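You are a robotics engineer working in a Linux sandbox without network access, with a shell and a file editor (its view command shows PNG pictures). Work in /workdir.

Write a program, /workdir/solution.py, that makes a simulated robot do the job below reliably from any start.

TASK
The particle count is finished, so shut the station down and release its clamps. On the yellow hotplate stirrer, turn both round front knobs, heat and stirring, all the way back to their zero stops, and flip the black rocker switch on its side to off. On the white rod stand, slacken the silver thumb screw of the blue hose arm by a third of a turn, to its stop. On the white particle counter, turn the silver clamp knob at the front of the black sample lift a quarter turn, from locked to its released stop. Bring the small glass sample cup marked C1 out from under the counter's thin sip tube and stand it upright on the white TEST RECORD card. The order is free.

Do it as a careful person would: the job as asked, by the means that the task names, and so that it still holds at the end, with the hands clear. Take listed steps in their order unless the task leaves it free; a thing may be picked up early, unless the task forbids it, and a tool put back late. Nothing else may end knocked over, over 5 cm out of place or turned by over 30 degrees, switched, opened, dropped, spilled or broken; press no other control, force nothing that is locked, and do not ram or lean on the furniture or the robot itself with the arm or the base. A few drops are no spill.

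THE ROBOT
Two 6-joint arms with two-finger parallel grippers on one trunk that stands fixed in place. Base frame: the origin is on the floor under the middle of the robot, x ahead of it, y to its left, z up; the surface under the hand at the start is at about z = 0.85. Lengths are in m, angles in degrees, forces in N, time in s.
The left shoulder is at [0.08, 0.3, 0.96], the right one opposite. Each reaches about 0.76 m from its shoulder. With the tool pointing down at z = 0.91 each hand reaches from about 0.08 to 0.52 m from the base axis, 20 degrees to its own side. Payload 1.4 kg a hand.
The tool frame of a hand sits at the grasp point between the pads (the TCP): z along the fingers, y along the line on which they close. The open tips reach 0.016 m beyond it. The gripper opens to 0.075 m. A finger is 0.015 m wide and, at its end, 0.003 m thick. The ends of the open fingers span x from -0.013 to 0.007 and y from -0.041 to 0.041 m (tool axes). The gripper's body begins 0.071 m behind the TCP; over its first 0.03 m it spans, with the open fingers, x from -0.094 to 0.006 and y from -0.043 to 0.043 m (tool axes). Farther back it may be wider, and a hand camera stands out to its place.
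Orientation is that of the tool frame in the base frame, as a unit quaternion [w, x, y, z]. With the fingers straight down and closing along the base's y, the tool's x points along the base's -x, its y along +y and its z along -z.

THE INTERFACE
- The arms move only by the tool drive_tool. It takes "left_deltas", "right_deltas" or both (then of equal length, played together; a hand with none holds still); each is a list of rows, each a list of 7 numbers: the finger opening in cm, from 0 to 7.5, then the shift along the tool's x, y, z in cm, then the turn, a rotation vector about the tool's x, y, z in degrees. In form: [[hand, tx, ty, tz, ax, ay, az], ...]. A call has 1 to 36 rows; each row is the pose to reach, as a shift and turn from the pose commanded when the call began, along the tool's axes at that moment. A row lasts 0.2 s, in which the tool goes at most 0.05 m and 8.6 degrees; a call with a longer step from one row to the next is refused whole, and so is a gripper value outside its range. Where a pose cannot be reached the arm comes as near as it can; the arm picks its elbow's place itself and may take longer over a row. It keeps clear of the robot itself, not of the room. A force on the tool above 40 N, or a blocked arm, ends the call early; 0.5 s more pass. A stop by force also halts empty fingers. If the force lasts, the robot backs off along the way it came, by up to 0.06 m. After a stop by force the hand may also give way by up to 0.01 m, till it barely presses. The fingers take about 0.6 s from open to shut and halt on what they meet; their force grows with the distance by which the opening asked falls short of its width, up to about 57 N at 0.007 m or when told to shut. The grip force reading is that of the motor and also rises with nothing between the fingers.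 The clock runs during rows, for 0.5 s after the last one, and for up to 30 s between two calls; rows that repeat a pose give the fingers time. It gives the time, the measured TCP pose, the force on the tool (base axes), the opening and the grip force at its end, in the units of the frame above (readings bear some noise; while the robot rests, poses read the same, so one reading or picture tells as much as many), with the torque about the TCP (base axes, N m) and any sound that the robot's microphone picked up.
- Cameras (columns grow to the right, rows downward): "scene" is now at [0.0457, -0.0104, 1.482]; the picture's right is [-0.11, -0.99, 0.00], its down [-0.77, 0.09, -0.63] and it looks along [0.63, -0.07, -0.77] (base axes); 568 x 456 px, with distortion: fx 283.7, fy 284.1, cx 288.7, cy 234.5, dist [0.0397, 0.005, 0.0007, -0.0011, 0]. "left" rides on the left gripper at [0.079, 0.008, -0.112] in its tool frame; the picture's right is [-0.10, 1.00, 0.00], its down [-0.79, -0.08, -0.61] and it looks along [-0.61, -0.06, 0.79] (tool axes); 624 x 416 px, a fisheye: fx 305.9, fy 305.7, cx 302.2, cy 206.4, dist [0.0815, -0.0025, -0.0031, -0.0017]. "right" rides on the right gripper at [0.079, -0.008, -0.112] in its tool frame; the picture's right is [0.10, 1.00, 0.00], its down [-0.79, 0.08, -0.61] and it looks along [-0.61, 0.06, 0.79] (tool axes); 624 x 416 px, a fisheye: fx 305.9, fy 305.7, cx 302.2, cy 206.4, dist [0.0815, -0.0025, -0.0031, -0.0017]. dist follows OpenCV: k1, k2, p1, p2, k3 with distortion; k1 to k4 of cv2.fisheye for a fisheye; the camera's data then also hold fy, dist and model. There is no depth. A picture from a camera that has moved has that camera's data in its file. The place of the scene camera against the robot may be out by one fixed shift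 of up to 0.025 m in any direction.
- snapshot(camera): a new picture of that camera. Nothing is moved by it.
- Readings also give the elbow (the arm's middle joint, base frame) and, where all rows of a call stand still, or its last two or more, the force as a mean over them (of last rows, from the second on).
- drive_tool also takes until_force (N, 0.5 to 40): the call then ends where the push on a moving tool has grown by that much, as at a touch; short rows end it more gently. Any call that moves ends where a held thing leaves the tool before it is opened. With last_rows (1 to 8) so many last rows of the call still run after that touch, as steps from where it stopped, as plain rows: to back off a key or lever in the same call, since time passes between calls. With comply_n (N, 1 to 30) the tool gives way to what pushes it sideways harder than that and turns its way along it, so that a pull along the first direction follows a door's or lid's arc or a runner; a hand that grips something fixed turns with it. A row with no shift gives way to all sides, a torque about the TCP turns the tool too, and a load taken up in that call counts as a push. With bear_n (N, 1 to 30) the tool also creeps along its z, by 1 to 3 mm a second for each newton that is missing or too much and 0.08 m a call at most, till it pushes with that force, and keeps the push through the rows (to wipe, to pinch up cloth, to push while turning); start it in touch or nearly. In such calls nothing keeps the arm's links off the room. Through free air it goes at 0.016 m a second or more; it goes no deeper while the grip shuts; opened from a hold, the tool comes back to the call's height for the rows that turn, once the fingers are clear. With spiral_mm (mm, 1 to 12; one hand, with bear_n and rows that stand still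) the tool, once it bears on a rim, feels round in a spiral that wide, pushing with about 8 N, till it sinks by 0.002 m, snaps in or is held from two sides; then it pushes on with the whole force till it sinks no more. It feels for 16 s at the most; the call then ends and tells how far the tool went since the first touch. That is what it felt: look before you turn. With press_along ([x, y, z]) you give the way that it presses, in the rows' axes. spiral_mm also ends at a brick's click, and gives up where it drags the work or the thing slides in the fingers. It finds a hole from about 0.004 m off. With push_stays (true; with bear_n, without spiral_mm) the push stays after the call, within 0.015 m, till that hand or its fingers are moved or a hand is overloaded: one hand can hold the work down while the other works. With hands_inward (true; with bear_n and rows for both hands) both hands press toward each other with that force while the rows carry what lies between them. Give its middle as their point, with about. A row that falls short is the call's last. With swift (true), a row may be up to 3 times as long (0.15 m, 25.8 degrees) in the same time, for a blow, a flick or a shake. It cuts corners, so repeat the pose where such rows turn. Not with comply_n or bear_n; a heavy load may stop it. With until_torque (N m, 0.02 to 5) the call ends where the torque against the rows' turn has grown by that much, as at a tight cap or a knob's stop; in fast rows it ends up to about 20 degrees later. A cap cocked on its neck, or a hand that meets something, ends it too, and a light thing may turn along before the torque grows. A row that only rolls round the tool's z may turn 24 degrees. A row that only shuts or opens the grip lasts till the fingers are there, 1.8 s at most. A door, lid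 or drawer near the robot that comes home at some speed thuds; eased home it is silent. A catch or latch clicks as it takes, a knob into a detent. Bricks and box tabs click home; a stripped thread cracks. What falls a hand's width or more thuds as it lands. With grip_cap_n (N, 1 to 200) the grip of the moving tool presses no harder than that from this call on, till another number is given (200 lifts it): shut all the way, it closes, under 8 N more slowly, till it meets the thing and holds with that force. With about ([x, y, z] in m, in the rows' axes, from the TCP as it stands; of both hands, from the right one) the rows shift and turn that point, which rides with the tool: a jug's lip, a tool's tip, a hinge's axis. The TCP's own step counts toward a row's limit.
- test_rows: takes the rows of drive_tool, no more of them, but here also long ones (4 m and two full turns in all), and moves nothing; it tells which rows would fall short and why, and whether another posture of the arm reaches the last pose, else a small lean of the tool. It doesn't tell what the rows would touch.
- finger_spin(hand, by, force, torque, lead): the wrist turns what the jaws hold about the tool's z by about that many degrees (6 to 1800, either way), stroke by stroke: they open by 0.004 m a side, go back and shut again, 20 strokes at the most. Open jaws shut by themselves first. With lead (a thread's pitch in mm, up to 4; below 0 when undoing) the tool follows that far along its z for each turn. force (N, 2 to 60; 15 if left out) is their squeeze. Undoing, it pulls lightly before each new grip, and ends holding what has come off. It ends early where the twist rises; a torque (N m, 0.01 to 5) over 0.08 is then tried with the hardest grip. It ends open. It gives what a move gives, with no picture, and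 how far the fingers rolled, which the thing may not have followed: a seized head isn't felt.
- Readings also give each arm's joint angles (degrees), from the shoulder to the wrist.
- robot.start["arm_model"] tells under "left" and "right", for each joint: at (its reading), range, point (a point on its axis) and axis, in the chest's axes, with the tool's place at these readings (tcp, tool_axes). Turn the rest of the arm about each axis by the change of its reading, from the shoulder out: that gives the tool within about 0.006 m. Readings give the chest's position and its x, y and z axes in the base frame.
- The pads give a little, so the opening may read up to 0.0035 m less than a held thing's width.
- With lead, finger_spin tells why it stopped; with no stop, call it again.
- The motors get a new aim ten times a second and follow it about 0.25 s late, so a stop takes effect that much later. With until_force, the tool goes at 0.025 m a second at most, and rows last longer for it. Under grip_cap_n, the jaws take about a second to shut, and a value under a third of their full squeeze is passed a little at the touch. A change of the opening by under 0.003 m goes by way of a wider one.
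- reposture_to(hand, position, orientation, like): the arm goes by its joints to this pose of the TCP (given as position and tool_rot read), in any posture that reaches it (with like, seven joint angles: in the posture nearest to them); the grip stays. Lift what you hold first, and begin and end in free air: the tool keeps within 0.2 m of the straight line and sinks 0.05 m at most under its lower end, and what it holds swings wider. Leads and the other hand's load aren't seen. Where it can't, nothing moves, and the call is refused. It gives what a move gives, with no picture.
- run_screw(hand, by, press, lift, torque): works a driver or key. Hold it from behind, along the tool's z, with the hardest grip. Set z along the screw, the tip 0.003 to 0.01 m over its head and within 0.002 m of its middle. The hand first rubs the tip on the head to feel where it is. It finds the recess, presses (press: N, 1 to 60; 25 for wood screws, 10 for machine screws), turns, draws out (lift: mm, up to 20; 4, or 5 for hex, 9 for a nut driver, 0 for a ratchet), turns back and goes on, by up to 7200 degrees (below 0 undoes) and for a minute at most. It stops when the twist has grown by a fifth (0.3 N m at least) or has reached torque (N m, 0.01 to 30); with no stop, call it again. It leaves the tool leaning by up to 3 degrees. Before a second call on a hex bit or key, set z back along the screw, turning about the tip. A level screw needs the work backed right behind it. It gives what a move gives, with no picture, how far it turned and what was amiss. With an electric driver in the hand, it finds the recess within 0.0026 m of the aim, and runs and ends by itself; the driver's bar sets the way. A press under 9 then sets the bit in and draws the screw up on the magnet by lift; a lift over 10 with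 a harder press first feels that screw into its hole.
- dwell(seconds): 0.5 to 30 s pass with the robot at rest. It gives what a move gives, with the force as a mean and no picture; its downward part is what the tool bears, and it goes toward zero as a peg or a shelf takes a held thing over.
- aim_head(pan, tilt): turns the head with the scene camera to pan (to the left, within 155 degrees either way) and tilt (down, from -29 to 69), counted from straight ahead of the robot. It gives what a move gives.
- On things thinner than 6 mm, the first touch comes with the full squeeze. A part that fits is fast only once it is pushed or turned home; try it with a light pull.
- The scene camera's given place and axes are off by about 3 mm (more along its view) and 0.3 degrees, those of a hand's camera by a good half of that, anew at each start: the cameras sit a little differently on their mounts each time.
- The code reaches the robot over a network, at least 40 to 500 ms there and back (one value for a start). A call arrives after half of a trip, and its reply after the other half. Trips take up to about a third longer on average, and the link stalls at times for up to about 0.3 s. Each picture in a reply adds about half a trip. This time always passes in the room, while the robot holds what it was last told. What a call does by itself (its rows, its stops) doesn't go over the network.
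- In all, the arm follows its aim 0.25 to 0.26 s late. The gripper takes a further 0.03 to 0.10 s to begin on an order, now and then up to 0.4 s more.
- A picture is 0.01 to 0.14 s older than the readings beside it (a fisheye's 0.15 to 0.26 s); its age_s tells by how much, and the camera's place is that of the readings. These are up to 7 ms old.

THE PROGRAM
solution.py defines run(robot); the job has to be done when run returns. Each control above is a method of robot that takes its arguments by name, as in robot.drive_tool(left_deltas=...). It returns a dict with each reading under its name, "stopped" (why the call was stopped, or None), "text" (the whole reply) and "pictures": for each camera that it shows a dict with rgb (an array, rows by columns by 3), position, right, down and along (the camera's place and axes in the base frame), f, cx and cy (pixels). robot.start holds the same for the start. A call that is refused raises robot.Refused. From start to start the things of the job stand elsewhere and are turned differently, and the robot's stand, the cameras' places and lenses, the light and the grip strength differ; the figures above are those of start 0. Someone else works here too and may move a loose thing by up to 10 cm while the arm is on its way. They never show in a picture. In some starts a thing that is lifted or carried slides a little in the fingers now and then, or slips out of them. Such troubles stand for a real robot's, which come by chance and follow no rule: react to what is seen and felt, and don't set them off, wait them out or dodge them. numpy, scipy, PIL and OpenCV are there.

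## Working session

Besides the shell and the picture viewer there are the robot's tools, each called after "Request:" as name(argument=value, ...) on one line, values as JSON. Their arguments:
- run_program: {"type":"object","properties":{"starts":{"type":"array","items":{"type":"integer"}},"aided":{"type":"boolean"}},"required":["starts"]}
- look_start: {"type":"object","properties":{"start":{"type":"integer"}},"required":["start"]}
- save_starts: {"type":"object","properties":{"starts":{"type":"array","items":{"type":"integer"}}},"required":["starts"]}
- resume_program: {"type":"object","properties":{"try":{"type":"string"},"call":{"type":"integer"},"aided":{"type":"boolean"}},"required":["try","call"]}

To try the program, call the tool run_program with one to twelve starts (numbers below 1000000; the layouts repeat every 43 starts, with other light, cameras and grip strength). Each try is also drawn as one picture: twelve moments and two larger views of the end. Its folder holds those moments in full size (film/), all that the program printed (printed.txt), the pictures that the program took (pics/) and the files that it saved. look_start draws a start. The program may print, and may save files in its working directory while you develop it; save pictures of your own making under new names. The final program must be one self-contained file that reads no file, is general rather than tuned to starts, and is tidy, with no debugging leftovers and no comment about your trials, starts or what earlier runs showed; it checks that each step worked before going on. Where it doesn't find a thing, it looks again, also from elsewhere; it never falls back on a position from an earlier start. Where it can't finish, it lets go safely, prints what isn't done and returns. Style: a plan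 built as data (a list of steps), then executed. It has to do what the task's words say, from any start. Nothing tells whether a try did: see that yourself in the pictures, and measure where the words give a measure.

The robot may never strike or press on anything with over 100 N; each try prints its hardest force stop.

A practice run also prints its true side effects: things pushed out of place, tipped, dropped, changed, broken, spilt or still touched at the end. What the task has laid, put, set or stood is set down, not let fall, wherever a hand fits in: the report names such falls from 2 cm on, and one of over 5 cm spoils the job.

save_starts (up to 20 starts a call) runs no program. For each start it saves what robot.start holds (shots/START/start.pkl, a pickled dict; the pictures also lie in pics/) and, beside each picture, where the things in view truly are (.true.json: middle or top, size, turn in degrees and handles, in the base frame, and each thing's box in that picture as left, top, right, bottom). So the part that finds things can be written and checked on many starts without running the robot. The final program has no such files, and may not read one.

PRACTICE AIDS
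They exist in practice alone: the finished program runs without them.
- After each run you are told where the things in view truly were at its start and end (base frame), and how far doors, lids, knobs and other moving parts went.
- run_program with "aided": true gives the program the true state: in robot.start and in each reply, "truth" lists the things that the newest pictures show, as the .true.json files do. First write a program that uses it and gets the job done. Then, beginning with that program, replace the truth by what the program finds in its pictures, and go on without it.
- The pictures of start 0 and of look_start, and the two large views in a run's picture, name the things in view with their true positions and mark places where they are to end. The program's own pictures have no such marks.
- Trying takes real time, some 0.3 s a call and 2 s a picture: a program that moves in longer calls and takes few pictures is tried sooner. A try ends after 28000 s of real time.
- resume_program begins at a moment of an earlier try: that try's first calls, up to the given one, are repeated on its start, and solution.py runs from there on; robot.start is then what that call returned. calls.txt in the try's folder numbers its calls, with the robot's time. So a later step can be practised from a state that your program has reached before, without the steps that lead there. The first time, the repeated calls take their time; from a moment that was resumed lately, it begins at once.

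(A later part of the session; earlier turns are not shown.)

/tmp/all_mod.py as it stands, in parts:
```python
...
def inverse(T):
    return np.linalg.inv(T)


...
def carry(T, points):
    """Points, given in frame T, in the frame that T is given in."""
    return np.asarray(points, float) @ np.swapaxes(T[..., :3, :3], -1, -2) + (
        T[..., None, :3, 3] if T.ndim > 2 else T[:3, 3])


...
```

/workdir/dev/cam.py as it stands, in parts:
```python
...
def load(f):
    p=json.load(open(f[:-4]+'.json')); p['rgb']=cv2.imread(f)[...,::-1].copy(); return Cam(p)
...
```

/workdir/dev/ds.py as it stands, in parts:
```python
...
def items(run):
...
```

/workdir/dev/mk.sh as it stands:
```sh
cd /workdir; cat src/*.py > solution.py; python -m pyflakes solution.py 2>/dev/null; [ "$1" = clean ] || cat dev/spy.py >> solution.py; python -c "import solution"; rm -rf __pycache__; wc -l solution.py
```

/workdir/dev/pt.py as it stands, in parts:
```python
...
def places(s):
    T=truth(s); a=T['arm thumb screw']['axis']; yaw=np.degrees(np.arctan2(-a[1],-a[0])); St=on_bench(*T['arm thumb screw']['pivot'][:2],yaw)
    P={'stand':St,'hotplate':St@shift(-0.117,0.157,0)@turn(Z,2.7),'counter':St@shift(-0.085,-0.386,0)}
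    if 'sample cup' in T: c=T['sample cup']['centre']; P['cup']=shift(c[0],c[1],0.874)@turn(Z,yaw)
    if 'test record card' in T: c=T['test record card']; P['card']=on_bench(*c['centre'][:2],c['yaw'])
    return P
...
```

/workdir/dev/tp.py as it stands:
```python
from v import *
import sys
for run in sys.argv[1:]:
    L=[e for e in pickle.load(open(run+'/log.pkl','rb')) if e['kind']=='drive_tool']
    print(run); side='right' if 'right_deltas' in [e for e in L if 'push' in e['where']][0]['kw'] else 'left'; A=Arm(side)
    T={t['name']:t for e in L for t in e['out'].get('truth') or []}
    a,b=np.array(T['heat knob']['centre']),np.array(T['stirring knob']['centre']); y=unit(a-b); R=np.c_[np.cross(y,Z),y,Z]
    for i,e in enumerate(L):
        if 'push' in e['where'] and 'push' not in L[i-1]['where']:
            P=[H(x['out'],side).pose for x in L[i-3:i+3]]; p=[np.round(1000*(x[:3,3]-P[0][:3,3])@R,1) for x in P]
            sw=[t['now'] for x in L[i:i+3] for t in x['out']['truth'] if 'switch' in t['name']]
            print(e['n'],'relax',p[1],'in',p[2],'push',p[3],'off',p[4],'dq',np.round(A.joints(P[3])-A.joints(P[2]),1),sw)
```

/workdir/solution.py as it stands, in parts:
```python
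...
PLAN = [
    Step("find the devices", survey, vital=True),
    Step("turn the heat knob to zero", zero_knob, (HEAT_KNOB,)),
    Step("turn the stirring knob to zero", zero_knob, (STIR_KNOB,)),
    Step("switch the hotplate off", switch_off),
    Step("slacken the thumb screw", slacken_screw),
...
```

View /workdir/runs/036_start2151/film.png

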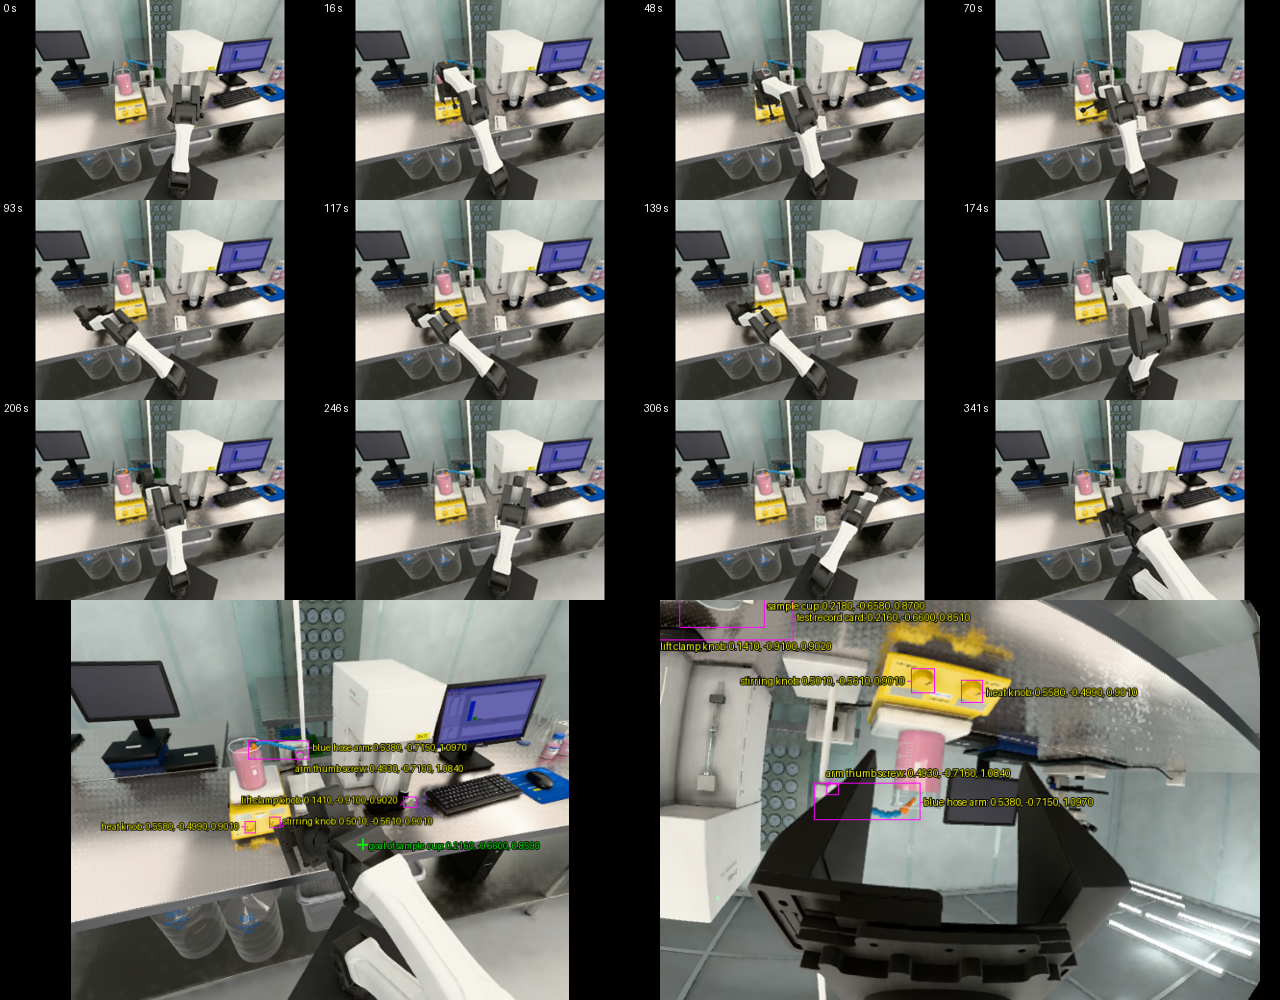

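```bash
cd /workdir && cat dev/spy.py | head -90; sh dev/mk.sh && cat >> solution.py <<'E'
PLAN[:] = [PLAN[0], PLAN[3]]
E
```

```text
# ---- development logging
import pickle, traceback, time
LOG = []
TRUTH = {}
def _where(n=4):
    return '>'.join(x.name for x in traceback.extract_stack()[:-2] if x.filename == __file__ and x.name not in ('run', 'attempt', 'move', 'follow', 'call', 'g', '<genexpr>', '<lambda>', '_obs', '_follow', '_say', 'command', '_where'))[-60:]
class Spy:
    def __init__(s, r): s.r = r; s.start = r.start; s.Refused = r.Refused; s.n = 0; s.last = r.start
    def __getattr__(s, k):
        f = getattr(s.r, k)
        def g(**kw):
            out = f(**kw); s.n += 1
            for t in out.get('truth') or []: TRUTH[t['name']] = t
            e = dict(kind=k, n=s.n, kw=kw, out={a: b for a, b in out.items() if a != 'pictures'}, where=_where())
            if k == 'snapshot': e['reading'] = s.last
            else: s.last = e['out']
            if out.get('stopped'): print('STOPPED', s.n, out['stopped'])
            for l in out.get('text', '').split('\n'):
                if 'sound' in l or 'heard' in l or 'short' in l: print('  !', s.n, l)
            LOG.append(e); return out
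        return g
def _say(self, point=None):
    print('%3d %6.1f %s %-40s lag %s rot %s el %.0f op %.1f F %s z %.4f' % (self.cell.robot.n, self.cell.reading['time'], self.side[0], _where()[-40:], np.round(1000 * (self.lag if point is None else self.pose[:3, 3] - point), 1), np.round(rotvec(inverse(self.aim) @ self.pose), 1), self.joints[2], 1000 * self.read('opening'), self.read('wrist_force'), self.pose[2, 3]))
_m0, _t0 = Hand.move, Hand.trim
def _follow(self, postures, **kw):
    _m0(self, postures, **kw); _say(self)
def _obs(self, point, tolerance):
    n = self.cell.robot.n
    try: _t0(self, point, tolerance)
    finally:
        if self.cell.robot.n > n: print('    trimmed x%d' % (self.cell.robot.n - n), np.round(1000 * (self.pose[:3, 3] - point), 1))
Hand.move, Hand.trim = _follow, _obs
_fe0 = fit_edges
def fit_edges(picture, edges, pivot, guesses, covariance):
    t = time.process_time(); f = _fe0(picture, edges, pivot, guesses, covariance)
    name = [n for n, m in MODELS.items() if m.pivot == pivot][0]; m = MODELS[name]
    ok = f.share > (m.near_share if picture.fisheye else m.far_share) and f.support > LEAST_SUPPORT
    print('%3d   FIT %s %s %s %.2f %3.0f m2 %.1f step %s n %d %.1fs' % (SPY.n, picture.camera, name, 'ok' if ok else 'BAD', f.share, f.support, f.step @ inverse(covariance) @ f.step, np.round(f.step * [1000, 1000, 1000, 1, 1, 1], 1), len(np.reshape(guesses, (-1, 4, 4))), time.process_time() - t))
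    LOG.append(dict(kind='fit', n=SPY.n, name=name, ok=ok, frame=picture.frame, pose=moved(f.guess, pivot, f.step), share=f.share, support=f.support, covariance=covariance, guesses=guesses, star=CELL.belief.star_turned, camera=picture.camera))
    return f
def _wrap(name):
    f0 = globals()[name]
    def g(*a, **k):
        t = time.process_time(); r = f0(*a, **k)
        if isinstance(r, Stroke): d = '%s %.0f lean %.0f' % (r.hand.side, r.degrees, np.degrees(np.arccos(r.grasp[2, 2])))
        elif isinstance(r, Press): d = '%s %s' % (r.hand.side, np.round(r.touch[:3, 2], 2))
        elif isinstance(r, Haul): d = '%s %s op %.3f card %s cup in C %s' % (r.hand.side, np.round(r.grasp[:3, 2], 2), r.opening, r.to_card, np.round(carry(inverse(CELL.pose('counter')), CELL.pose('cup')[:3, 3]), 3))
        elif name == 'turn_dial': d = '%s %.1f %s' % (a[1].name, r[0], r[1])
        elif name == 'cup_is_on_card': d = '%s %s' % (r, np.round(1000 * carry(inverse(CELL.pose('card')), CELL.pose('cup')[:3, 3]), 1))
        elif name == 'tap': d = '%s(%s)' % (r, TRUTH.get('stirrer power switch', {}).get('now'))
        else: d = r
        print('%3d   RES %s %s %.1fs' % (SPY.n, name, d, time.process_time() - t)); return r
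    globals()[name] = g
for _n in ('pointer_angle', 'displays_lit', 'star_angle', 'turn_dial', 'plan_stroke', 'plan_press', 'tap', 'plan_haul', 'cup_is_on_card'): _wrap(_n)
def _ti(self, *a):
    Exception.__init__(self, *a); print('%3d   TROUBLE %s @ %s' % (SPY.n, a[0], _where()))
Trouble.__init__ = _ti
_ci = Cell.__init__
def _cell(self, robot):
    global CELL
    CELL = self; _ci(self, robot)
Cell.__init__ = _cell
_run = run
def run(robot):
    global SPY
    SPY = Spy(robot); LOG.clear()
    try:
        _run(SPY); CELL.picture()
        for side in SIDES: print('ARM', side, np.round(CELL.belief.mean[CELL.belief.part[side]][:12] * np.r_[[1000] * 3, [1] * 9], 1))
    finally: pickle.dump(LOG, open('log.pkl', 'wb')); print(' ' * 2500)
1921 solution.py
```

Request:
run_program(starts=[2151,44,388], aided=true)

```text
start 2151: the program ran to its end; ended at 84 s after 51 calls; force stops 0; side effects: none; picture: runs/037_start2151/film.png
truly, at the start (base frame, m): heat knob middle [0.558, -0.499, 0.901], turned to 120.0 degrees (shut 0.0, open 270.0); stirring knob middle [0.501, -0.561, 0.901], turned to 135.0 degrees (shut 0.0, open 270.0); stirrer power switch middle [0.697, -0.54, 0.902], turned to 13.0 degrees (shut -13.0, open 13.0); arm thumb screw middle [0.493, -0.717, 1.152], turned to 0.0 degrees (shut 0.0, open 120.0); lift clamp knob middle [0.141, -0.91, 0.902], turned to 0.0 degrees (shut 0.0, open 90.0); sample cup middle [0.209, -0.864, 0.892], turned -146.0 degrees; test record card middle [0.216, -0.66, 0.851], turned -62.0 degrees; sample lift middle [0.199, -0.909, 0.884], slid to -0.0 (shut 0.0, open 0.035); tube stand middle [0.535, -0.815, 1.21], turned -135.0 degrees; control key middle [0.015, -0.993, 0.873], slid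 to -0.0 (shut 0.0, open 0.003); shift key middle [0.024, -1.012, 0.874], slid to -0.0 (shut 0.0, open 0.003); caps lock key middle [0.042, -1.02, 0.876], slid to -0.0 (shut 0.0, open 0.003); tab key middle [0.059, -1.03, 0.878], slid to -0.0 (shut 0.0, open 0.003); function key middle [0.002, -1.01, 0.873], slid to -0.0 (shut 0.0, open 0.003); grave key middle [0.076, -1.038, 0.88], slid to -0.0 (shut 0.0, open 0.003); one key middle [0.065, -1.053, 0.88], slid to -0.0 (shut 0.0, open 0.003)
truly, at the end (base frame, m): heat knob middle [0.558, -0.499, 0.901], turned to 120.0 degrees (shut 0.0, open 270.0); stirring knob middle [0.501, -0.561, 0.901], turned to 135.0 degrees (shut 0.0, open 270.0); stirrer power switch middle [0.698, -0.541, 0.902], turned to -9.6 degrees (shut -13.0, open 13.0); arm thumb screw middle [0.493, -0.717, 1.152], turned to 0.0 degrees (shut 0.0, open 120.0); lift clamp knob middle [0.141, -0.91, 0.902], turned to 0.0 degrees (shut 0.0, open 90.0); sample cup middle [0.209, -0.864, 0.892], turned -146.0 degrees; test record card middle [0.216, -0.66, 0.851], turned -62.0 degrees; big beaker middle [0.666, -0.643, 1.03], turned -83.0 degrees; hotplate stirrer middle [0.64, -0.631, 0.9], turned -132.0 degrees; blue hose arm middle [0.538, -0.715, 1.165], turned to 0.0 degrees (shut 0.0, open 110.0); boss sleeve middle [0.498, -0.75, 1.155], slid to -0.0 (shut -0.25, open 0.3); tube stand middle [0.535, -0.815, 1.21], turned -135.0 degrees; carboy cap middle [0.583, -0.428, 0.657], turned -135.0 degrees; carboy cap middle [0.75, -0.622, 0.657], turned -51.0 degrees
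truly, parts that move: heat knob turns from 0 (shut) to 270 (open) degrees: 120 at the start, 120 to 120 on the way, 120 at the end; stirring knob turns from 0 (shut) to 270 (open) degrees: 135 at the start, 135 to 135 on the way, 135 at the end; stirrer power switch turns from -13 (shut) to 13 (open) degrees: 13 at the start, -10 to 13 on the way, -9.6 at the end; arm thumb screw turns from 0 (shut) to 120 (open) degrees: 0 at the start, 0 to 0 on the way, 0 at the end; lift clamp knob turns from 0 (shut) to 90 (open) degrees: 0 at the start, 0 to 0 on the way, 0 at the end; sample lift slides from 0 (shut) to 35 (open) mm: -0 at the start, -0 to -0 on the way, -0 at the end; control key slides from 0 (shut) to 3 (open) mm: -0 at the start, -0 to -0 on the way, -0 at the end; shift key slides from 0 (shut) to 3 (open) mm: -0 at the start, -0 to -0 on the way, -0 at the end

start 44: the program ran to its end; ended at 113 s after 66 calls; force stops 0; side effects: none; picture: runs/037_start44/film.png
truly, at the start (base frame, m): heat knob middle [0.558, -0.499, 0.901], turned to 120.0 degrees (shut 0.0, open 270.0); stirring knob middle [0.501, -0.561, 0.901], turned to 135.0 degrees (shut 0.0, open 270.0); arm thumb screw middle [0.493, -0.717, 1.152], turned to 0.0 degrees (shut 0.0, open 120.0); lift clamp knob middle [0.141, -0.91, 0.902], turned to 0.0 degrees (shut 0.0, open 90.0); sample cup middle [0.209, -0.864, 0.892], turned -146.0 degrees; test record card middle [0.216, -0.66, 0.851], turned -62.0 degrees; sample lift middle [0.199, -0.909, 0.884], slid to -0.0 (shut 0.0, open 0.035); tube stand middle [0.535, -0.815, 1.21], turned -135.0 degrees; control key middle [0.015, -0.993, 0.873], slid to -0.0 (shut 0.0, open 0.003); shift key middle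 [0.024, -1.012, 0.874], slid to -0.0 (shut 0.0, open 0.003); caps lock key middle [0.042, -1.02, 0.876], slid to -0.0 (shut 0.0, open 0.003); tab key middle [0.059, -1.03, 0.878], slid to -0.0 (shut 0.0, open 0.003); function key middle [0.002, -1.01, 0.873], slid to -0.0 (shut 0.0, open 0.003); grave key middle [0.076, -1.038, 0.88], slid to -0.0 (shut 0.0, open 0.003); system key middle [-0.01, -1.025, 0.873], slid to -0.0 (shut 0.0, open 0.003); letter a key middle [0.026, -1.041, 0.876], slid to -0.0 (shut 0.0, open 0.003)
truly, at the end (base frame, m): heat knob middle [0.558, -0.499, 0.901], turned to 120.0 degrees (shut 0.0, open 270.0); stirring knob middle [0.501, -0.561, 0.901], turned to 135.0 degrees (shut 0.0, open 270.0); arm thumb screw middle [0.493, -0.717, 1.152], turned to 0.0 degrees (shut 0.0, open 120.0); lift clamp knob middle [0.141, -0.91, 0.902], turned to 0.0 degrees (shut 0.0, open 90.0); sample cup middle [0.209, -0.864, 0.892], turned -146.0 degrees; test record card middle [0.216, -0.66, 0.851], turned -62.0 degrees; big beaker middle [0.666, -0.644, 1.03], turned -83.0 degrees; hotplate stirrer middle [0.64, -0.632, 0.9], turned -133.0 degrees; blue hose arm middle [0.538, -0.715, 1.165], turned to 0.0 degrees (shut 0.0, open 110.0); boss sleeve middle [0.498, -0.75, 1.155], slid to -0.0 (shut -0.25, open 0.3); tube stand middle [0.535, -0.815, 1.21], turned -135.0 degrees; carboy cap middle [0.583, -0.428, 0.657], turned -135.0 degrees; carboy cap middle [0.75, -0.622, 0.657], turned -51.0 degrees
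truly, parts that move: heat knob turns from 0 (shut) to 270 (open) degrees: 120 at the start, 120 to 120 on the way, 120 at the end; stirring knob turns from 0 (shut) to 270 (open) degrees: 135 at the start, 135 to 135 on the way, 135 at the end; arm thumb screw turns from 0 (shut) to 120 (open) degrees: 0 at the start, 0 to 0 on the way, 0 at the end; lift clamp knob turns from 0 (shut) to 90 (open) degrees: 0 at the start, 0 to 0 on the way, 0 at the end; sample lift slides from 0 (shut) to 35 (open) mm: -0 at the start, -0 to -0 on the way, -0 at the end; control key slides from 0 (shut) to 3 (open) mm: -0 at the start, -0 to -0 on the way, -0 at the end; shift key slides from 0 (shut) to 3 (open) mm: -0 at the start, -0 to -0 on the way, -0 at the end; caps lock key slides from 0 (shut) to 3 (open) mm: -0 at the start, -0 to -0 on the way, -0 at the end

start 388: the program ran to its end; ended at 175 s after 109 calls; force stops 0; side effects: none; picture: runs/037_start388/film.png
truly, at the start (base frame, m): heat knob middle [0.558, -0.499, 0.901], turned to 120.0 degrees (shut 0.0, open 270.0); stirring knob middle [0.501, -0.561, 0.901], turned to 135.0 degrees (shut 0.0, open 270.0); arm thumb screw middle [0.493, -0.717, 1.152], turned to 0.0 degrees (shut 0.0, open 120.0); lift clamp knob middle [0.141, -0.91, 0.902], turned to 0.0 degrees (shut 0.0, open 90.0); sample cup middle [0.209, -0.864, 0.892], turned -146.0 degrees; test record card middle [0.216, -0.66, 0.851], turned -62.0 degrees; sample lift middle [0.199, -0.909, 0.884], slid to -0.0 (shut 0.0, open 0.035); tube stand middle [0.535, -0.815, 1.21], turned -135.0 degrees; shift key middle [0.024, -1.012, 0.874], slid to -0.0 (shut 0.0, open 0.003); caps lock key middle [0.042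, -1.02, 0.876], slid to -0.0 (shut 0.0, open 0.003); tote lid middle [0.332, -0.863, 0.539], turned -135.0 degrees
truly, at the end (base frame, m): heat knob middle [0.558, -0.499, 0.901], turned to 120.0 degrees (shut 0.0, open 270.0); stirring knob middle [0.501, -0.561, 0.901], turned to 135.0 degrees (shut 0.0, open 270.0); arm thumb screw middle [0.493, -0.717, 1.152], turned to 0.0 degrees (shut 0.0, open 120.0); lift clamp knob middle [0.141, -0.91, 0.902], turned to 0.0 degrees (shut 0.0, open 90.0); sample cup middle [0.209, -0.864, 0.892], turned -146.0 degrees; test record card middle [0.216, -0.66, 0.851], turned -62.0 degrees; big beaker middle [0.666, -0.643, 1.03], turned -83.0 degrees; hotplate stirrer middle [0.64, -0.631, 0.9], turned -132.0 degrees; blue hose arm middle [0.538, -0.715, 1.165], turned to 0.0 degrees (shut 0.0, open 110.0); boss sleeve middle [0.498, -0.75, 1.155], slid to -0.0 (shut -0.25, open 0.3); tube stand middle [0.535, -0.815, 1.21], turned -135.0 degrees; carboy cap middle [0.583, -0.428, 0.657], turned -135.0 degrees; carboy cap middle [0.75, -0.622, 0.657], turned -51.0 degrees
truly, parts that move: heat knob turns from 0 (shut) to 270 (open) degrees: 120 at the start, 120 to 120 on the way, 120 at the end; stirring knob turns from 0 (shut) to 270 (open) degrees: 135 at the start, 135 to 135 on the way, 135 at the end; arm thumb screw turns from 0 (shut) to 120 (open) degrees: 0 at the start, 0 to 0 on the way, 0 at the end; lift clamp knob turns from 0 (shut) to 90 (open) degrees: 0 at the start, 0 to 0 on the way, 0 at the end; sample lift slides from 0 (shut) to 35 (open) mm: -0 at the start, -0 to -0 on the way, -0 at the end; shift key slides from 0 (shut) to 3 (open) mm: -0 at the start, -0 to -0 on the way, -0 at the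 end; caps lock key slides from 0 (shut) to 3 (open) mm: -0 at the start, -0 to -0 on the way, -0 at the end; blue hose arm turns from 0 (shut) to 110 (open) degrees: 0 at the start, 0 to 0 on the way, 0 at the end
```

```bash
cd /workdir && python dev/sm.py runs/037_*; python dev/tp.py runs/037_*; for s in 2151 388; do grep -h "RES\|TROUBLE\|ARM" runs/037_start$s/printed.txt | cut -c1-160; done; grep -h -A40 "RES plan_press" runs/037_start388/printed.txt | cut -c1-170 | head -70
```

```text
== runs/037_start2151 switch [(1, 13.0), (37, 10.3), (42, 9.4), (43, -10.0)]
   [6 counter BAD 0.19] [12 hotplate BAD 0.00] 23:tap T(13.0); 30:tap T(13.0); 39:tap T(9.8); 45:tap T(-9.6); 49:lit F;
   worst settle lags [(8.0, 13), (7.4, 14), (3.7, 24)] trims [4, 3, 1]
== runs/037_start388 switch [(12, 13.0), (43, 11.3), (60, 10.3), (74, 5.8), (75, 4.8), (80, -5.8), (86, -10.1), (101, -11.1)]
   [12 hotplate BAD 0.14] 24:tap T(13.0); 31:tap T(13.0); 38:tap F(13.0); 45:tap T(11.3); 54:tap F(11.3); 62:tap F(9.8); 66:lit T; [69 hotplate BAD 0.00] 76:tap F(4.8); 82:tap F(-6.2); 88:tap T(-9.8); 94:tap T(-10.7); 103:tap T(-11.4); 107:lit F;
   worst settle lags [(13.5, 55), (10.7, 95), (6.1, 46)] trims [5, 3, 3, 2]
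== runs/037_start44 switch [(12, 13.0), (29, 8.3), (30, 6.9), (36, 13.0), (42, 12.0), (43, -12.0), (48, -12.7)]
   [6 stand BAD 0.22] [6 stand BAD 0.26] [12 hotplate BAD 0.34] 25:tap T(13.0); 31:tap T(6.8); 38:tap F(13.0); 45:tap F(-12.1); 51:tap F(-13.0); 60:tap F(-13.0); 64:lit F;
   worst settle lags [(19.2, 13), (7.1, 32), (5.6, 39)] trims [4, 3, 2, 1]
runs/037_start2151
21 relax [-0.1  0.1 -1.4] in [  6.5 -12.9  -1.1] push [  8.9 -17.6  -0.7] off [  7.3 -15.5  -5.7] dq [-0.5 -0.3  1.  -1.4 -0.2 -0.1] [13.0, 13.0, 13.0]
28 relax [ 0.5 -0.8  0.5] in [  5.3 -14.2  -1.2] push [  7.6 -17.9  -0.3] off [  6.4 -15.6  -2.7] dq [-0.4 -0.3  0.6 -0.8 -0.3 -0.3] [13.0, 13.0, 13.0]
37 relax [1.1 0.4 0.8] in [  5.3 -13.7  -1.3] push [ 10.1 -16.2   3.8] off [  9.6 -13.4   2.6] dq [-0.5  0.5 -1.8  0.3 -0.5 -0.1] [10.3, 9.8, 9.8]
43 relax [ 1.2 -1.3 -1. ] in [  4.9 -14.6  -5.4] push [ 10.9 -17.3   3.7] off [  9.7 -14.1   2.9] dq [-0.6  0.6 -2.8  1.1 -0.7  0. ] [-10.0, -9.6, -9.6]
runs/037_start388
22 relax [-0.3  0.2 -0.6] in [  5.9 -13.2  -1. ] push [ 10.9 -19.5   1.1] off [ 10.1 -17.3  -0.8] dq [-0.7  0.5 -1.1 -0.1 -0.1 -0.2] [13.0, 13.0, 13.0]
29 relax [ 0.1 -0.2  0.1] in [  5.  -12.2  -1.5] push [  7.6 -19.1  -1.8] off [  7.  -16.4  -2.3] dq [-0.6 -0.8  2.1 -2.  -0.2 -0.1] [13.0, 13.0, 13.0]
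36 relax [ 0.2  0.7 -0.6] in [  7.2 -11.2   1.8] push [  9.6 -24.9  -9. ] off [  7.8 -23.  -11.5] dq [-1.1 -0.8  3.2 -0.7 -0.1  0.2] [13.0, 13.0, 13.0]
43 relax [0.1 0.2 0.9] in [  4.6 -11.8   1.1] push [  8.9 -18.6   5.1] off [  7.3 -15.3   2.2] dq [-0.7 -0.3 -0.2  0.1 -0.3 -0.1] [11.3, 11.3, 11.3]
52 relax [ 1.5  1.8 10.7] in [  8.3 -10.8  16.7] push [ 14.4 -29.3  29.8] off [ 13.  -28.4  21.3] dq [-1.5 -4.   6.8 -5.5  0.5 -0. ] [11.3, 11.3, 11.3]
60 relax [ -1.3  -1.2 -11.9] in [  4.1 -15.   -8.5] push [  7.2 -25.2 -13.7] off [  6.7 -21.7 -16.7] dq [-0.8  4.4 -8.8  6.1  0.5  0.7] [10.3, 9.8, 9.8]
74 relax [-0.3  1.9 -0.6] in [  5.7 -13.6  -2.4] push [ 11.9 -17.3   4.6] off [ 12.2 -14.7   4.9] dq [-0.6  0.6 -2.6  1.3 -0.5 -0.2] [5.8, 4.8, 4.8]
80 relax [ 1.  -1.8  0.5] in [  6.2 -14.    0.5] push [ 12.  -18.1   6.9] off [ 12.1 -12.3   9.5] dq [-0.6  0.4 -1.4 -0.5 -0.4 -0.2] [-5.8, -6.2, -6.2]
86 relax [-0.4 -1.2 -5.1] in [  5.1 -13.9  -3.7] push [  8.2 -17.   -0.9] off [  7.7 -14.5  -1.6] dq [-0.4 -0.1 -0.1 -0.5 -0.3  0.1] [-10.1, -9.8, -9.8]
92 relax [-2.3 -3.2 -9.6] in [  4.6 -12.3   3.1] push [  8.  -17.3   3.9] off [  9.5 -14.   11.9] dq [-0.5  0.3 -1.   0.7 -0.3  0.2] [-10.2, -10.7, -10.7]
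101 relax [ 0.3 -0.7  2.4] in [  5.9 -13.7   5.1] push [  8.6 -18.8   3.8] off [  9.7 -12.8  13.2] dq [-0.5  1.3 -2.9  2.4 -0.2  0.1] [-11.1, -11.3, -11.4]
runs/037_start44
23 relax [ 0.5 -0.2 -1. ] in [  5.8 -12.7  -1.6] push [  9.2 -14.8   0.5] off [  8.  -12.1  -1. ] dq [-0.4  0.3 -0.9  0.2 -0.5 -0.3] [13.0, 13.0, 13.0]
29 relax [-0.1 -0.9 -2. ] in [  4.5 -11.7   0.1] push [  7.2 -14.2   3.4] off [  6.6 -11.    3.4] dq [-0.4 -0.7  1.  -1.1 -0.7 -0. ] [8.3, 6.9, 6.8]
36 relax [-0.3 -0.8 -3.8] in [  3.8 -13.3  -7.3] push [  6.6 -20.9 -11.3] off [  6.9 -18.3 -12.2] dq [-0.7  0.1 -0.1  1.2 -0.4  0.1] [13.0, 13.0, 13.0]
43 relax [ 1.  -0.5  3. ] in [ 5.  -9.9  0.6] push [ 10.3 -13.3   6.2] off [ 10.  -10.7   5.5] dq [-0.6 -0.5  0.7 -2.2 -1.  -0.3] [-12.0, -12.1, -12.1]
49 relax [-1.1 -1.9 -7.5] in [  0.8 -11.9  -8.4] push [  5.8 -20.2 -10.8] off [  4.7 -17.  -12.2] dq [-0.8  1.4 -2.4  1.3 -0.1  0.2] [-12.9, -12.9, -13.0]
58 relax [-0.5 -1.  -0.8] in [  6.4 -14.4   5.7] push [ 10.3 -18.4   6.3] off [  9.8 -15.5  13. ] dq [-0.6 -0.1  0.2 -0.6 -0.8  0. ] [-13.0, -13.0, -13.0]
  6   RES plan_press right [ 0.93 -0.29 -0.22] 0.0s
  9   RES plan_press right [ 0.94 -0.21 -0.26] 0.0s
 23   RES tap True(13.0) 0.1s
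 30   RES tap True(13.0) 0.0s
 39   RES tap True(9.8) 0.0s
 45   RES tap True(-9.6) 0.0s
 49   RES displays_lit False 0.0s
ARM left [0. 0. 0. 0. 0. 0. 0. 0. 0. 0. 0. 0.]
ARM right [-4.8 -0.3 -0.2  0.  -0.1 -0.  -0.  -0.2 -0.3 -2.7 -0.3 -1.5]
  6   RES plan_press right [ 0.92 -0.33 -0.22] 0.0s
  9   RES plan_press right [ 0.94 -0.25 -0.22] 0.0s
 24   RES tap True(13.0) 0.1s
 31   RES tap True(13.0) 0.0s
 38   RES tap False(13.0) 0.0s
 45   RES tap True(11.3) 0.0s
 54   RES tap False(11.3) 0.0s
 62   RES tap False(9.8) 0.0s
 66   RES displays_lit True 0.0s
 66   RES plan_press right [ 0.94 -0.21 -0.26] 0.0s
 76   RES tap False(4.8) 0.0s
 82   RES tap False(-6.2) 0.0s
 88   RES tap True(-9.8) 0.0s
 94   RES tap True(-10.7) 0.0s
103   RES tap True(-11.4) 0.1s
107   RES displays_lit False 0.0s
ARM left [0. 0. 0. 0. 0. 0. 0. 0. 0. 0. 0. 0.]
ARM right [-5.   1.5 -0.3  0.  -0.1  0.1  0.1 -0.2 -0.2 -2.1 -0.2 -1.7]
  6   RES plan_press right [ 0.92 -0.33 -0.22] 0.0s
  7   16.0 r ess_switch>prepared>inspect>go_to>travel lag [-1.1  2.6 -2.4] rot [-0.2  0.3  0.1] el 48 op 75.0 F [-2.8, 0.3, -0.4] z 1.0027
  9   FIT right hotplate ok 0.60 116 m2 3.0 step [ 3.6 -5.2 -7.6  1.3  2.  -3.1] n 1 1.0s
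  9   RES plan_press right [ 0.94 -0.25 -0.22] 0.0s
 10   24.7 r switch_off>press_switch>go_to>travel     lag [ 3.  -2.7 -0.7] rot [ 0.1  0.3 -0.5] el 43 op 0.0 F [-7.8, -0.5, 1.2] z 0.9296
 12   FIT right hotplate BAD 0.14   3 m2 0.0 step [-0.  -0.2  0.2 -0.   0.1 -0.1] n 1 0.5s
 13   28.0 r switch_off>press_switch>settle>glide     lag [-0.3  0.4 -3.8] rot [ 0.  -0.1  0. ] el 27 op 0.0 F [13.3, -0.8, -3.1] z 0.9115
 14   29.5 r switch_off>press_switch>tap>settle>glide lag [-4.7  0.7 -6. ] rot [-1.  -0.2 -0.7] el 40 op 0.0 F [-7.5, 1.2, -1.9] z 0.8993
    trimmed x5 [-0.5  0.   2.6]
 21   37.4 r switch_off>press_switch>tap>swing_to     lag [-0.  -0.2 -0.4] rot [ 0.1 -0.3 -0.1] el 39 op 0.0 F [9.3, 0.0, -1.4] z 0.9069
 24   42.5 r switch_off>press_switch>tap>swing_to     lag [-1.4 -3.7 -0.7] rot [0.1 0.3 0. ] el 38 op 0.0 F [-5.6, 0.1, 0.0] z 0.9065
 24   RES tap True(13.0) 0.1s
 25   43.4 r switch_off>press_switch>tap>settle>glide lag [0.8 0.1 2.7] rot [ 0.4 -0.2  0.3] el 33 op 0.0 F [-0.3, 0.1, 1.5] z 0.9080
    trimmed x1 [-0.  -0.5 -2.1]
 28   47.7 r switch_off>press_switch>tap>swing_to     lag [ 0.1  1.7 -1.6] rot [-0.1  0.1 -0.1] el 32 op 0.0 F [2.4, -0.2, -0.3] z 0.9016
 31   52.5 r switch_off>press_switch>tap>swing_to     lag [ 0.  -0.5  2.4] rot [-0.   0.7 -0.3] el 32 op 0.0 F [5.6, -0.5, -1.3] z 0.9034
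 31   RES tap True(13.0) 0.0s
 32   53.5 r switch_off>press_switch>tap>settle>glide lag [-1.7 -1.5 -2.6] rot [-0.1  0.3 -0.2] el 29 op 0.0 F [-2.1, 0.0, 0.1] z 0.9026
    trimmed x1 [-0.3  0.3 -2.9]
 35   57.6 r switch_off>press_switch>tap>swing_to     lag [1.6 0.5 2.4] rot [ 0.4 -0.2  0.3] el 25 op 0.0 F [4.7, 1.2, 0.0] z 0.9041
 38   62.7 r switch_off>press_switch>tap>swing_to     lag [ 0.6 -3.   3.8] rot [0.3 0.1 0.2] el 29 op 0.0 F [8.9, -1.4, -1.4] z 0.8945
 38   RES tap False(13.0) 0.0s
 39   63.9 r switch_off>press_switch>tap>settle>glide lag [-0.7 -1.6 -3.1] rot [-0.1 -0.  -0.1] el 29 op 0.0 F [3.5, -1.0, -1.9] z 0.9022
    trimmed x1 [ 0.2  0.4 -1.6]
 42   67.9 r switch_off>press_switch>tap>swing_to     lag [-0.2  2.1  0.2] rot [ 0.   0.  -0.1] el 30 op 0.0 F [10.2, -0.8, -2.6] z 0.9048
 45   72.8 r switch_off>press_switch>tap>swing_to     lag [ 0.9 -1.2  4.8] rot [0.3 0.4 0.4] el 28 op 0.0 F [4.4, -1.3, 0.2] z 0.9107
 45   RES tap True(11.3) 0.0s
 46   73.8 r switch_off>press_switch>tap>settle>glide lag [-1.5 -0.6 -6.1] rot [-0.3  0.1 -0.4] el 25 op 0.0 F [6.9, -0.9, -2.0] z 0.8991
    trimmed x3 [-1.8 -1.4  1.7]
 51   80.0 r switch_off>press_switch>tap>swing_to     lag [1.1 0.2 6. ] rot [0.2 0.1 0.3] el 21 op 0.0 F [-6.6, 1.1, 1.0] z 0.9237
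 54   85.3 r switch_off>press_switch>tap>swing_to     lag [ 0.  -1.9 21.5] rot [2.3 0.2 2.1] el 30 op 0.0 F [6.9, -0.1, -1.9] z 0.9498
 54   RES tap False(11.3) 0.0s
 55   87.3 r switch_off>press_switch>tap>settle>glide lag [ -1.1  -1.3 -13.5] rot [-1.6  0.2 -1.7] el 14 op 0.0 F [4.9, -1.6, -1.0] z 0.8917
    trimmed x2 [1.6 0.8 3.3]
 59   92.3 r switch_off>press_switch>tap>swing_to     lag [-0.7  0.2  3.4] rot [0.1 0.  0. ] el 23 op 0.0 F [3.1, 0.0, -1.0] z 0.9000
 62   97.6 r switch_off>press_switch>tap>swing_to     lag [-0.7 -1.7 12.4] rot [0.6 0.6 0.5] el 16 op 0.0 F [-5.4, 1.4, 2.2] z 0.9041
 62   RES tap False(9.8) 0.0s
 63   99.4 r switch_off>press_switch>glide            lag [-1.1  0.  26.6] rot [2.  0.5 2.5] el 47 op 0.0 F [-10.2, -0.3, -0.1] z 0.9569
 64  104.8 r switch_off>inspect>go_to>travel          lag [  2.5  -1.8 -11.6] rot [ 1.5  1.8 -1. ] el 74 op 74.7 F [3.0, -0.4, 0.4] z 0.9815
 66   FIT right hotplate ok 0.61 116 m2 2.1 step [-1.4 -2.8 -0.8 -0.1  0.3 -0.3] n 1 1.1s
 66   RES displays_lit True 0.0s
 66   RES plan_press right [ 0.94 -0.21 -0.26] 0.0s
 67  112.7 r switch_off>press_switch>go_to>travel     lag [-0.5  1.9  1.5] rot [-0.1 -0.1 -0.1] el 49 op 0.0 F [1.4, -0.8, 1.9] z 0.9324
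 69   FIT right hotplate BAD 0.00   0 m2 0.0 step [-0.  0. -0.  0. -0.  0.] n 1 0.4s
 70  115.6 r switch_off>press_switch>settle>glide     lag [-0.1 -1.1  3.4] rot [-0.   0.4  0.3] el 30 op 0.0 F [2.3, 1.7, 2.0] z 0.9194
 71  117.0 r switch_off>press_switch>tap>settle>glide lag [-1.1  1.   0.6] rot [ 0.4 -0.  -0. ] el 39 op 0.0 F [12.5, 0.1, -3.1] z 0.9065
 73  120.2 r switch_off>press_switch>tap>swing_to     lag [-1.4 -1.6 -1.8] rot [ 0.1 -0.1  0.1] el 39 op 0.0 F [-6.7, 1.0, 1.2] z 0.9041
 76  125.3 r switch_off>press_switch>tap>swing_to     lag [-2.2 -2.9 -3.1] rot [-0.2  0.2 -0.1] el 38 op 0.0 F [1.3, -0.4, -0.6] z 0.9085
 76   RES tap False(4.8) 0.0s
 77  126.2 r switch_off>press_switch>tap>settle>glide lag [0.  0.8 0.3] rot [ 0.2 -0.2  0. ] el 38 op 0.0 F [-4.0, 0.5, 0.3] z 0.9062
 79  129.3 r switch_off>press_switch>tap>swing_to     lag [ 0.2  1.4 -0. ] rot [-0.1 -0.   0.1] el 37 op 0.0 F [-0.2, 0.7, -0.8] z 0.9067
 82  134.3 r switch_off>press_switch>tap>swing_to     lag [-2.7 -2.5 -1.7] rot [-0.2  0.7 -0.1] el 35 op 0.0 F [2.6, -0.6, 0.0] z 0.9142
 82   RES tap False(-6.2) 0.0s
 83  135.4 r switch_off>press_switch>tap>settle>glide lag [ 0.1 -1.1  0.8] rot [0.1 0.1 0.1] el 33 op 0.0 F [-8.0, 0.6, 1.7] z 0.9067
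 85  138.6 r switch_off>press_switch>tap>swing_to     lag [0.  0.8 1.4] rot [ 0.3 -0.1  0.1] el 34 op 0.0 F [4.1, 0.6, -1.0] z 0.9030
 88  143.4 r switch_off>press_switch>tap>swing_to     lag [-0.7 -1.5  3.3] rot [0.1 0.3 0.1] el 35 op 0.0 F [10.3, -2.3, -1.7] z 0.9086
 88   RES tap True(-9.8) 0.0s
 89  144.4 r switch_off>press_switch>tap>settle>glide lag [ 0.7 -0.2 -1.7] rot [ 0.1  0.  -0.2] el 28 op 0.0 F [7.3, -2.0, 0.0] z 0.9042
 91  147.5 r switch_off>press_switch>tap>swing_to     lag [ 3.4  2.6 12.8] rot [ 0.8 -0.2  1. ] el 29 op 0.0 F [1.8, 0.0, 0.1] z 0.9073
 94  152.6 r switch_off>press_switch>tap>swing_to     lag [ 0.5 -0.1  8.4] rot [1.2 0.1 1.3] el 25 op 0.0 F [1.4, -0.6, 0.0] z 0.9245
 94   RES tap True(-10.7) 0.0s
 95  153.9 r switch_off>press_switch>tap>settle>glide lag [ -1.3  -0.3 -10.7] rot [-1.3  0.2 -1.3] el 22 op 0.0 F [3.8, -0.6, -0.4] z 0.8952
    trimmed x3 [ 1.2  0.5 -2.5]
100  159.9 r switch_off>press_switch>tap>swing_to     lag [-0.   0.7  2.7] rot [ 0.5 -0.   0.3] el 25 op 0.0 F [-2.7, 0.6, 0.9] z 0.9086
103  164.8 r switch_off>press_switch>tap>swing_to     lag [-1.5 -2.3  2.1] rot [-0.2  1.1 -0.2] el 16 op 0.0 F [-5.9, 0.9, 2.4] z 0.9189
103   RES tap True(-11.4) 0.1s
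104  166.6 r switch_off>press_switch>glide            lag [-0.3 -0.6 12.5] rot [0.6 1.  0.9] el 47 op 0.0 F [-15.7, -0.4, 0.8] z 0.9434
105  172.2 r switch_off>inspect>go_to>travel          lag [  1.5  -2.4 -10.4] rot [ 1.6  2.  -0.7] el 73 op 74.6 F [3.6, -0.6, 0.4] z 0.9826
107   FIT right hotplate ok 0.62 117 m2 0.7 step [-0.9 -1.2 -0.4 -0.   0.1 -0.1] n 1 0.9s
107   RES displays_lit False 0.0s
```

```bash
cd /workdir && python - <<'E'
import pickle,numpy as np,sys
sys.path.insert(0,'dev')
from pt import *
for run in ('runs/037_start2151','runs/037_start44'):
    L=pickle.load(open(run+'/log.pkl','rb')); seen=set()
    Hp=places(1)['hotplate']
    for e in L:
        if 'out' not in e: continue
        for t in e['out'].get('truth') or []:
            if ('switch' in t['name'] or 'hotplate' in t['name']) and (t['name'],t.get('now')) not in seen:
                seen.add((t['name'],t.get('now')))
                if t.get('now') in (13.0,-13.0,-9.6,None): print({k:v for k,v in t.items() if k!='box'}); print('   in hotplate',carry(inverse(Hp),t['centre']), 'pivot' in t and carry(inverse(Hp),t['pivot']))
E
ls dev/sw.py && cat dev/sw.py | head -40; ls view | head -50; grep -n "def hotplate_edges" -A32 src/d2_models.py
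```

```text
{'name': 'stirrer power switch', 'centre': [0.697, -0.54, 0.902], 'handles': [[0.699, -0.538, 0.902]], 'moves': 'turns', 'axis': [0.0, 0.0, 1.0], 'pivot': [0.696, -0.542, 0.902], 'now': 13.0, 'shut_open': [-13.0, 13.0]}
   in hotplate [0.127 0.107 0.052] [0.128 0.104 0.052]
{'name': 'hotplate stirrer', 'centre': [0.64, -0.631, 0.9], 'size': [0.206, 0.346, 0.1], 'yaw': -132.0, 'tilt': 0, 'foot_top_z': [0.85, 0.95]}
   in hotplate [0.146 0.001 0.05 ] False
{'name': 'hotplate stirrer cord', 'centre': [0.724, -0.881, 0.859], 'corners': [[0.714, -0.964, 0.858], [0.743, -0.781, 0.88], [0.743, -0.781, 0.88], [0.703, -0.96, 0.853]], 'top_z': 0.88}
   in hotplate [ 0.377 -0.128  0.009] False
{'name': 'hotplate stirrer plug', 'centre': [0.716, -0.971, 0.908], 'size': [0.036, 0.04, 0.043], 'yaw': -135.0, 'tilt': 90, 'foot_top_z': [0.888, 0.928]}
   in hotplate [ 0.431 -0.199  0.058] False
{'name': 'stirrer power switch', 'centre': [0.698, -0.541, 0.902], 'handles': [[0.7, -0.539, 0.902]], 'moves': 'turns', 'axis': [0.0, 0.0, 1.0], 'pivot': [0.696, -0.542, 0.902], 'now': -9.6, 'shut_open': [-13.0, 13.0]}
   in hotplate [0.129 0.106 0.052] [0.128 0.104 0.052]
{'name': 'hotplate stirrer', 'centre': [0.64, -0.631, 0.9], 'size': [0.206, 0.346, 0.1], 'yaw': -132.0, 'tilt': 0, 'foot_top_z': [0.85, 0.95]}
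   in hotplate [0.146 0.001 0.05 ] False
{'name': 'hotplate stirrer cord', 'centre': [0.724, -0.881, 0.859], 'corners': [[0.714, -0.964, 0.858], [0.743, -0.781, 0.88], [0.743, -0.781, 0.88], [0.703, -0.96, 0.853]], 'top_z': 0.88}
   in hotplate [ 0.377 -0.128  0.009] False
{'name': 'stirrer power switch', 'centre': [0.697, -0.54, 0.902], 'handles': [[0.699, -0.538, 0.902]], 'moves': 'turns', 'axis': [0.0, 0.0, 1.0], 'pivot': [0.696, -0.542, 0.902], 'now': 13.0, 'shut_open': [-13.0, 13.0]}
   in hotplate [0.127 0.107 0.052] [0.128 0.104 0.052]
{'name': 'hotplate stirrer plug', 'centre': [0.716, -0.971, 0.908], 'size': [0.036, 0.04, 0.043], 'yaw': -135.0, 'tilt': 90, 'foot_top_z': [0.888, 0.928]}
   in hotplate [ 0.431 -0.199  0.058] False
{'name': 'stirrer power switch', 'centre': [0.698, -0.541, 0.902], 'handles': [[0.7, -0.539, 0.902]], 'moves': 'turns', 'axis': [0.0, 0.0, 1.0], 'pivot': [0.696, -0.542, 0.902], 'now': -13.0, 'shut_open': [-13.0, 13.0]}
   in hotplate [0.129 0.106 0.052] [0.128 0.104 0.052]
dev/sw.py
import pickle,sys,numpy as np
np.set_printoptions(precision=4,suppress=True,linewidth=200)
for run in sys.argv[1:]:
    L=pickle.load(open(run+'/log.pkl','rb'))
    print('==',run)
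    for e in L:
        if e['kind']!='fit' and 'press_switch' in e['where']:
            sw=[t for t in e['out'].get('truth') or [] if 'switch' in t['name']]
            o=e['out']
            print(e['n'],e['kind'],e['where'][-30:],[ (t['now']) for t in sw], o.get('right_position'),o.get('right_wrist_force'),o.get('right_joint angles'), o.get('left_position'),o.get('left_wrist_force'),o.get('left_joint angles'))
    for e in L:
        if e['kind']!='fit':
            sw=[t for t in e['out'].get('truth') or [] if 'switch' in t['name']]
            if sw: print(sw[0]); break
a.png
b.png
fr.png
20:def hotplate_edges():
21-    yellow = dict(channel=WARMTH, sign=1, step=0.008)
22-    marks = dict(channel=WARMTH, sign=-1, facing=[Z], frame=PANEL)
23-    knob = dict(facing=[Z], frame=PANEL @ shift(0, 0.042, 0), weight=0.6)
24-    side = np.r_[
25-        edge(mm((62, 97, -3), (-28, 97, -3)), facing=[Z, -Y], radius=0.0044, frame=PANEL, **yellow),
26-        edge(mm((325, 100.5, 41), (88, 100.5, 41), (62.5, 100.5, 47.7)), facing=[Y], **yellow),
27-        edge(mm((20, 100.5, 35.4), (-15, 100.5, 22.3)), facing=[Y], **yellow),
28-        edge(mm((110, 90.5, 64), (300, 90.5, 64)), facing=[Z, Y], weight=0.6, **yellow),
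29-        edge(rectangle(*DISPLAY), **marks),
30-        edge(ring(0.0152, KNOB_TOP), **knob),
31-        edge(ring(0.0175, 0.001), **knob)]
32-    switch = shift(0.127, 0.105, 0.0515) @ turn(X, -90)
33-    return np.r_[
34-        side, mirrored(side),
35-        edge(mm((-29, 95, -5.7), (-29, -95, -5.7)), facing=[Z], radius=0.0044, frame=PANEL, **yellow),
36-        edge(mm((103, -85, 64), (103, 85, 64)), facing=[Z], **yellow),
37-        edge(rectangle((0.0245, 0.0362), (-0.0192, 0.0192)), **marks),
38-        edge(rectangle((-0.0107, 0.0107), (-0.0052, 0.0052)), WARMTH, -1, [Z], step=0.002, frame=switch)]
39-
40-
41-def stand_edges(rod_sign=0):
42-    screw = shift(0, 0, SCREW_Z) @ turn(Y, -90)
43-    hose = mm((13, 20, 316), (15.8, 55, 327), (21.8, 92, 340.4), (23.7, 106, 342.3), (26, 122, 339.7))
44-    return np.r_[
45-        rod(mm((10.6, -20, 215), (10.6, -20, 284)), 0.0072, sign=rod_sign),
46-        rod(mm((10.6, -20, 326), (10.6, -20, 410)), 0.0072, sign=rod_sign),
47-        edge(ring(0.0117, 0.019), step=0.002, frame=screw),
48-        edge(rectangle((-0.008, 0.0155), (-0.032, 0.0136), -0.001), step=0.003, frame=screw),
49-        rod(hose, 0.0058, WARMTH, -1, step=0.004),
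50-        rod(mm((26.3, 137.1, 332.1), (25.6, 141.9, 326.2)), 0.0072, WARMTH, 1, step=0.002),
51-        rod(mm((25, 145.9, 321.2), (24, 153.1, 312.3)), 0.0041, WARMTH, 1, step=0.002)]
52-
```

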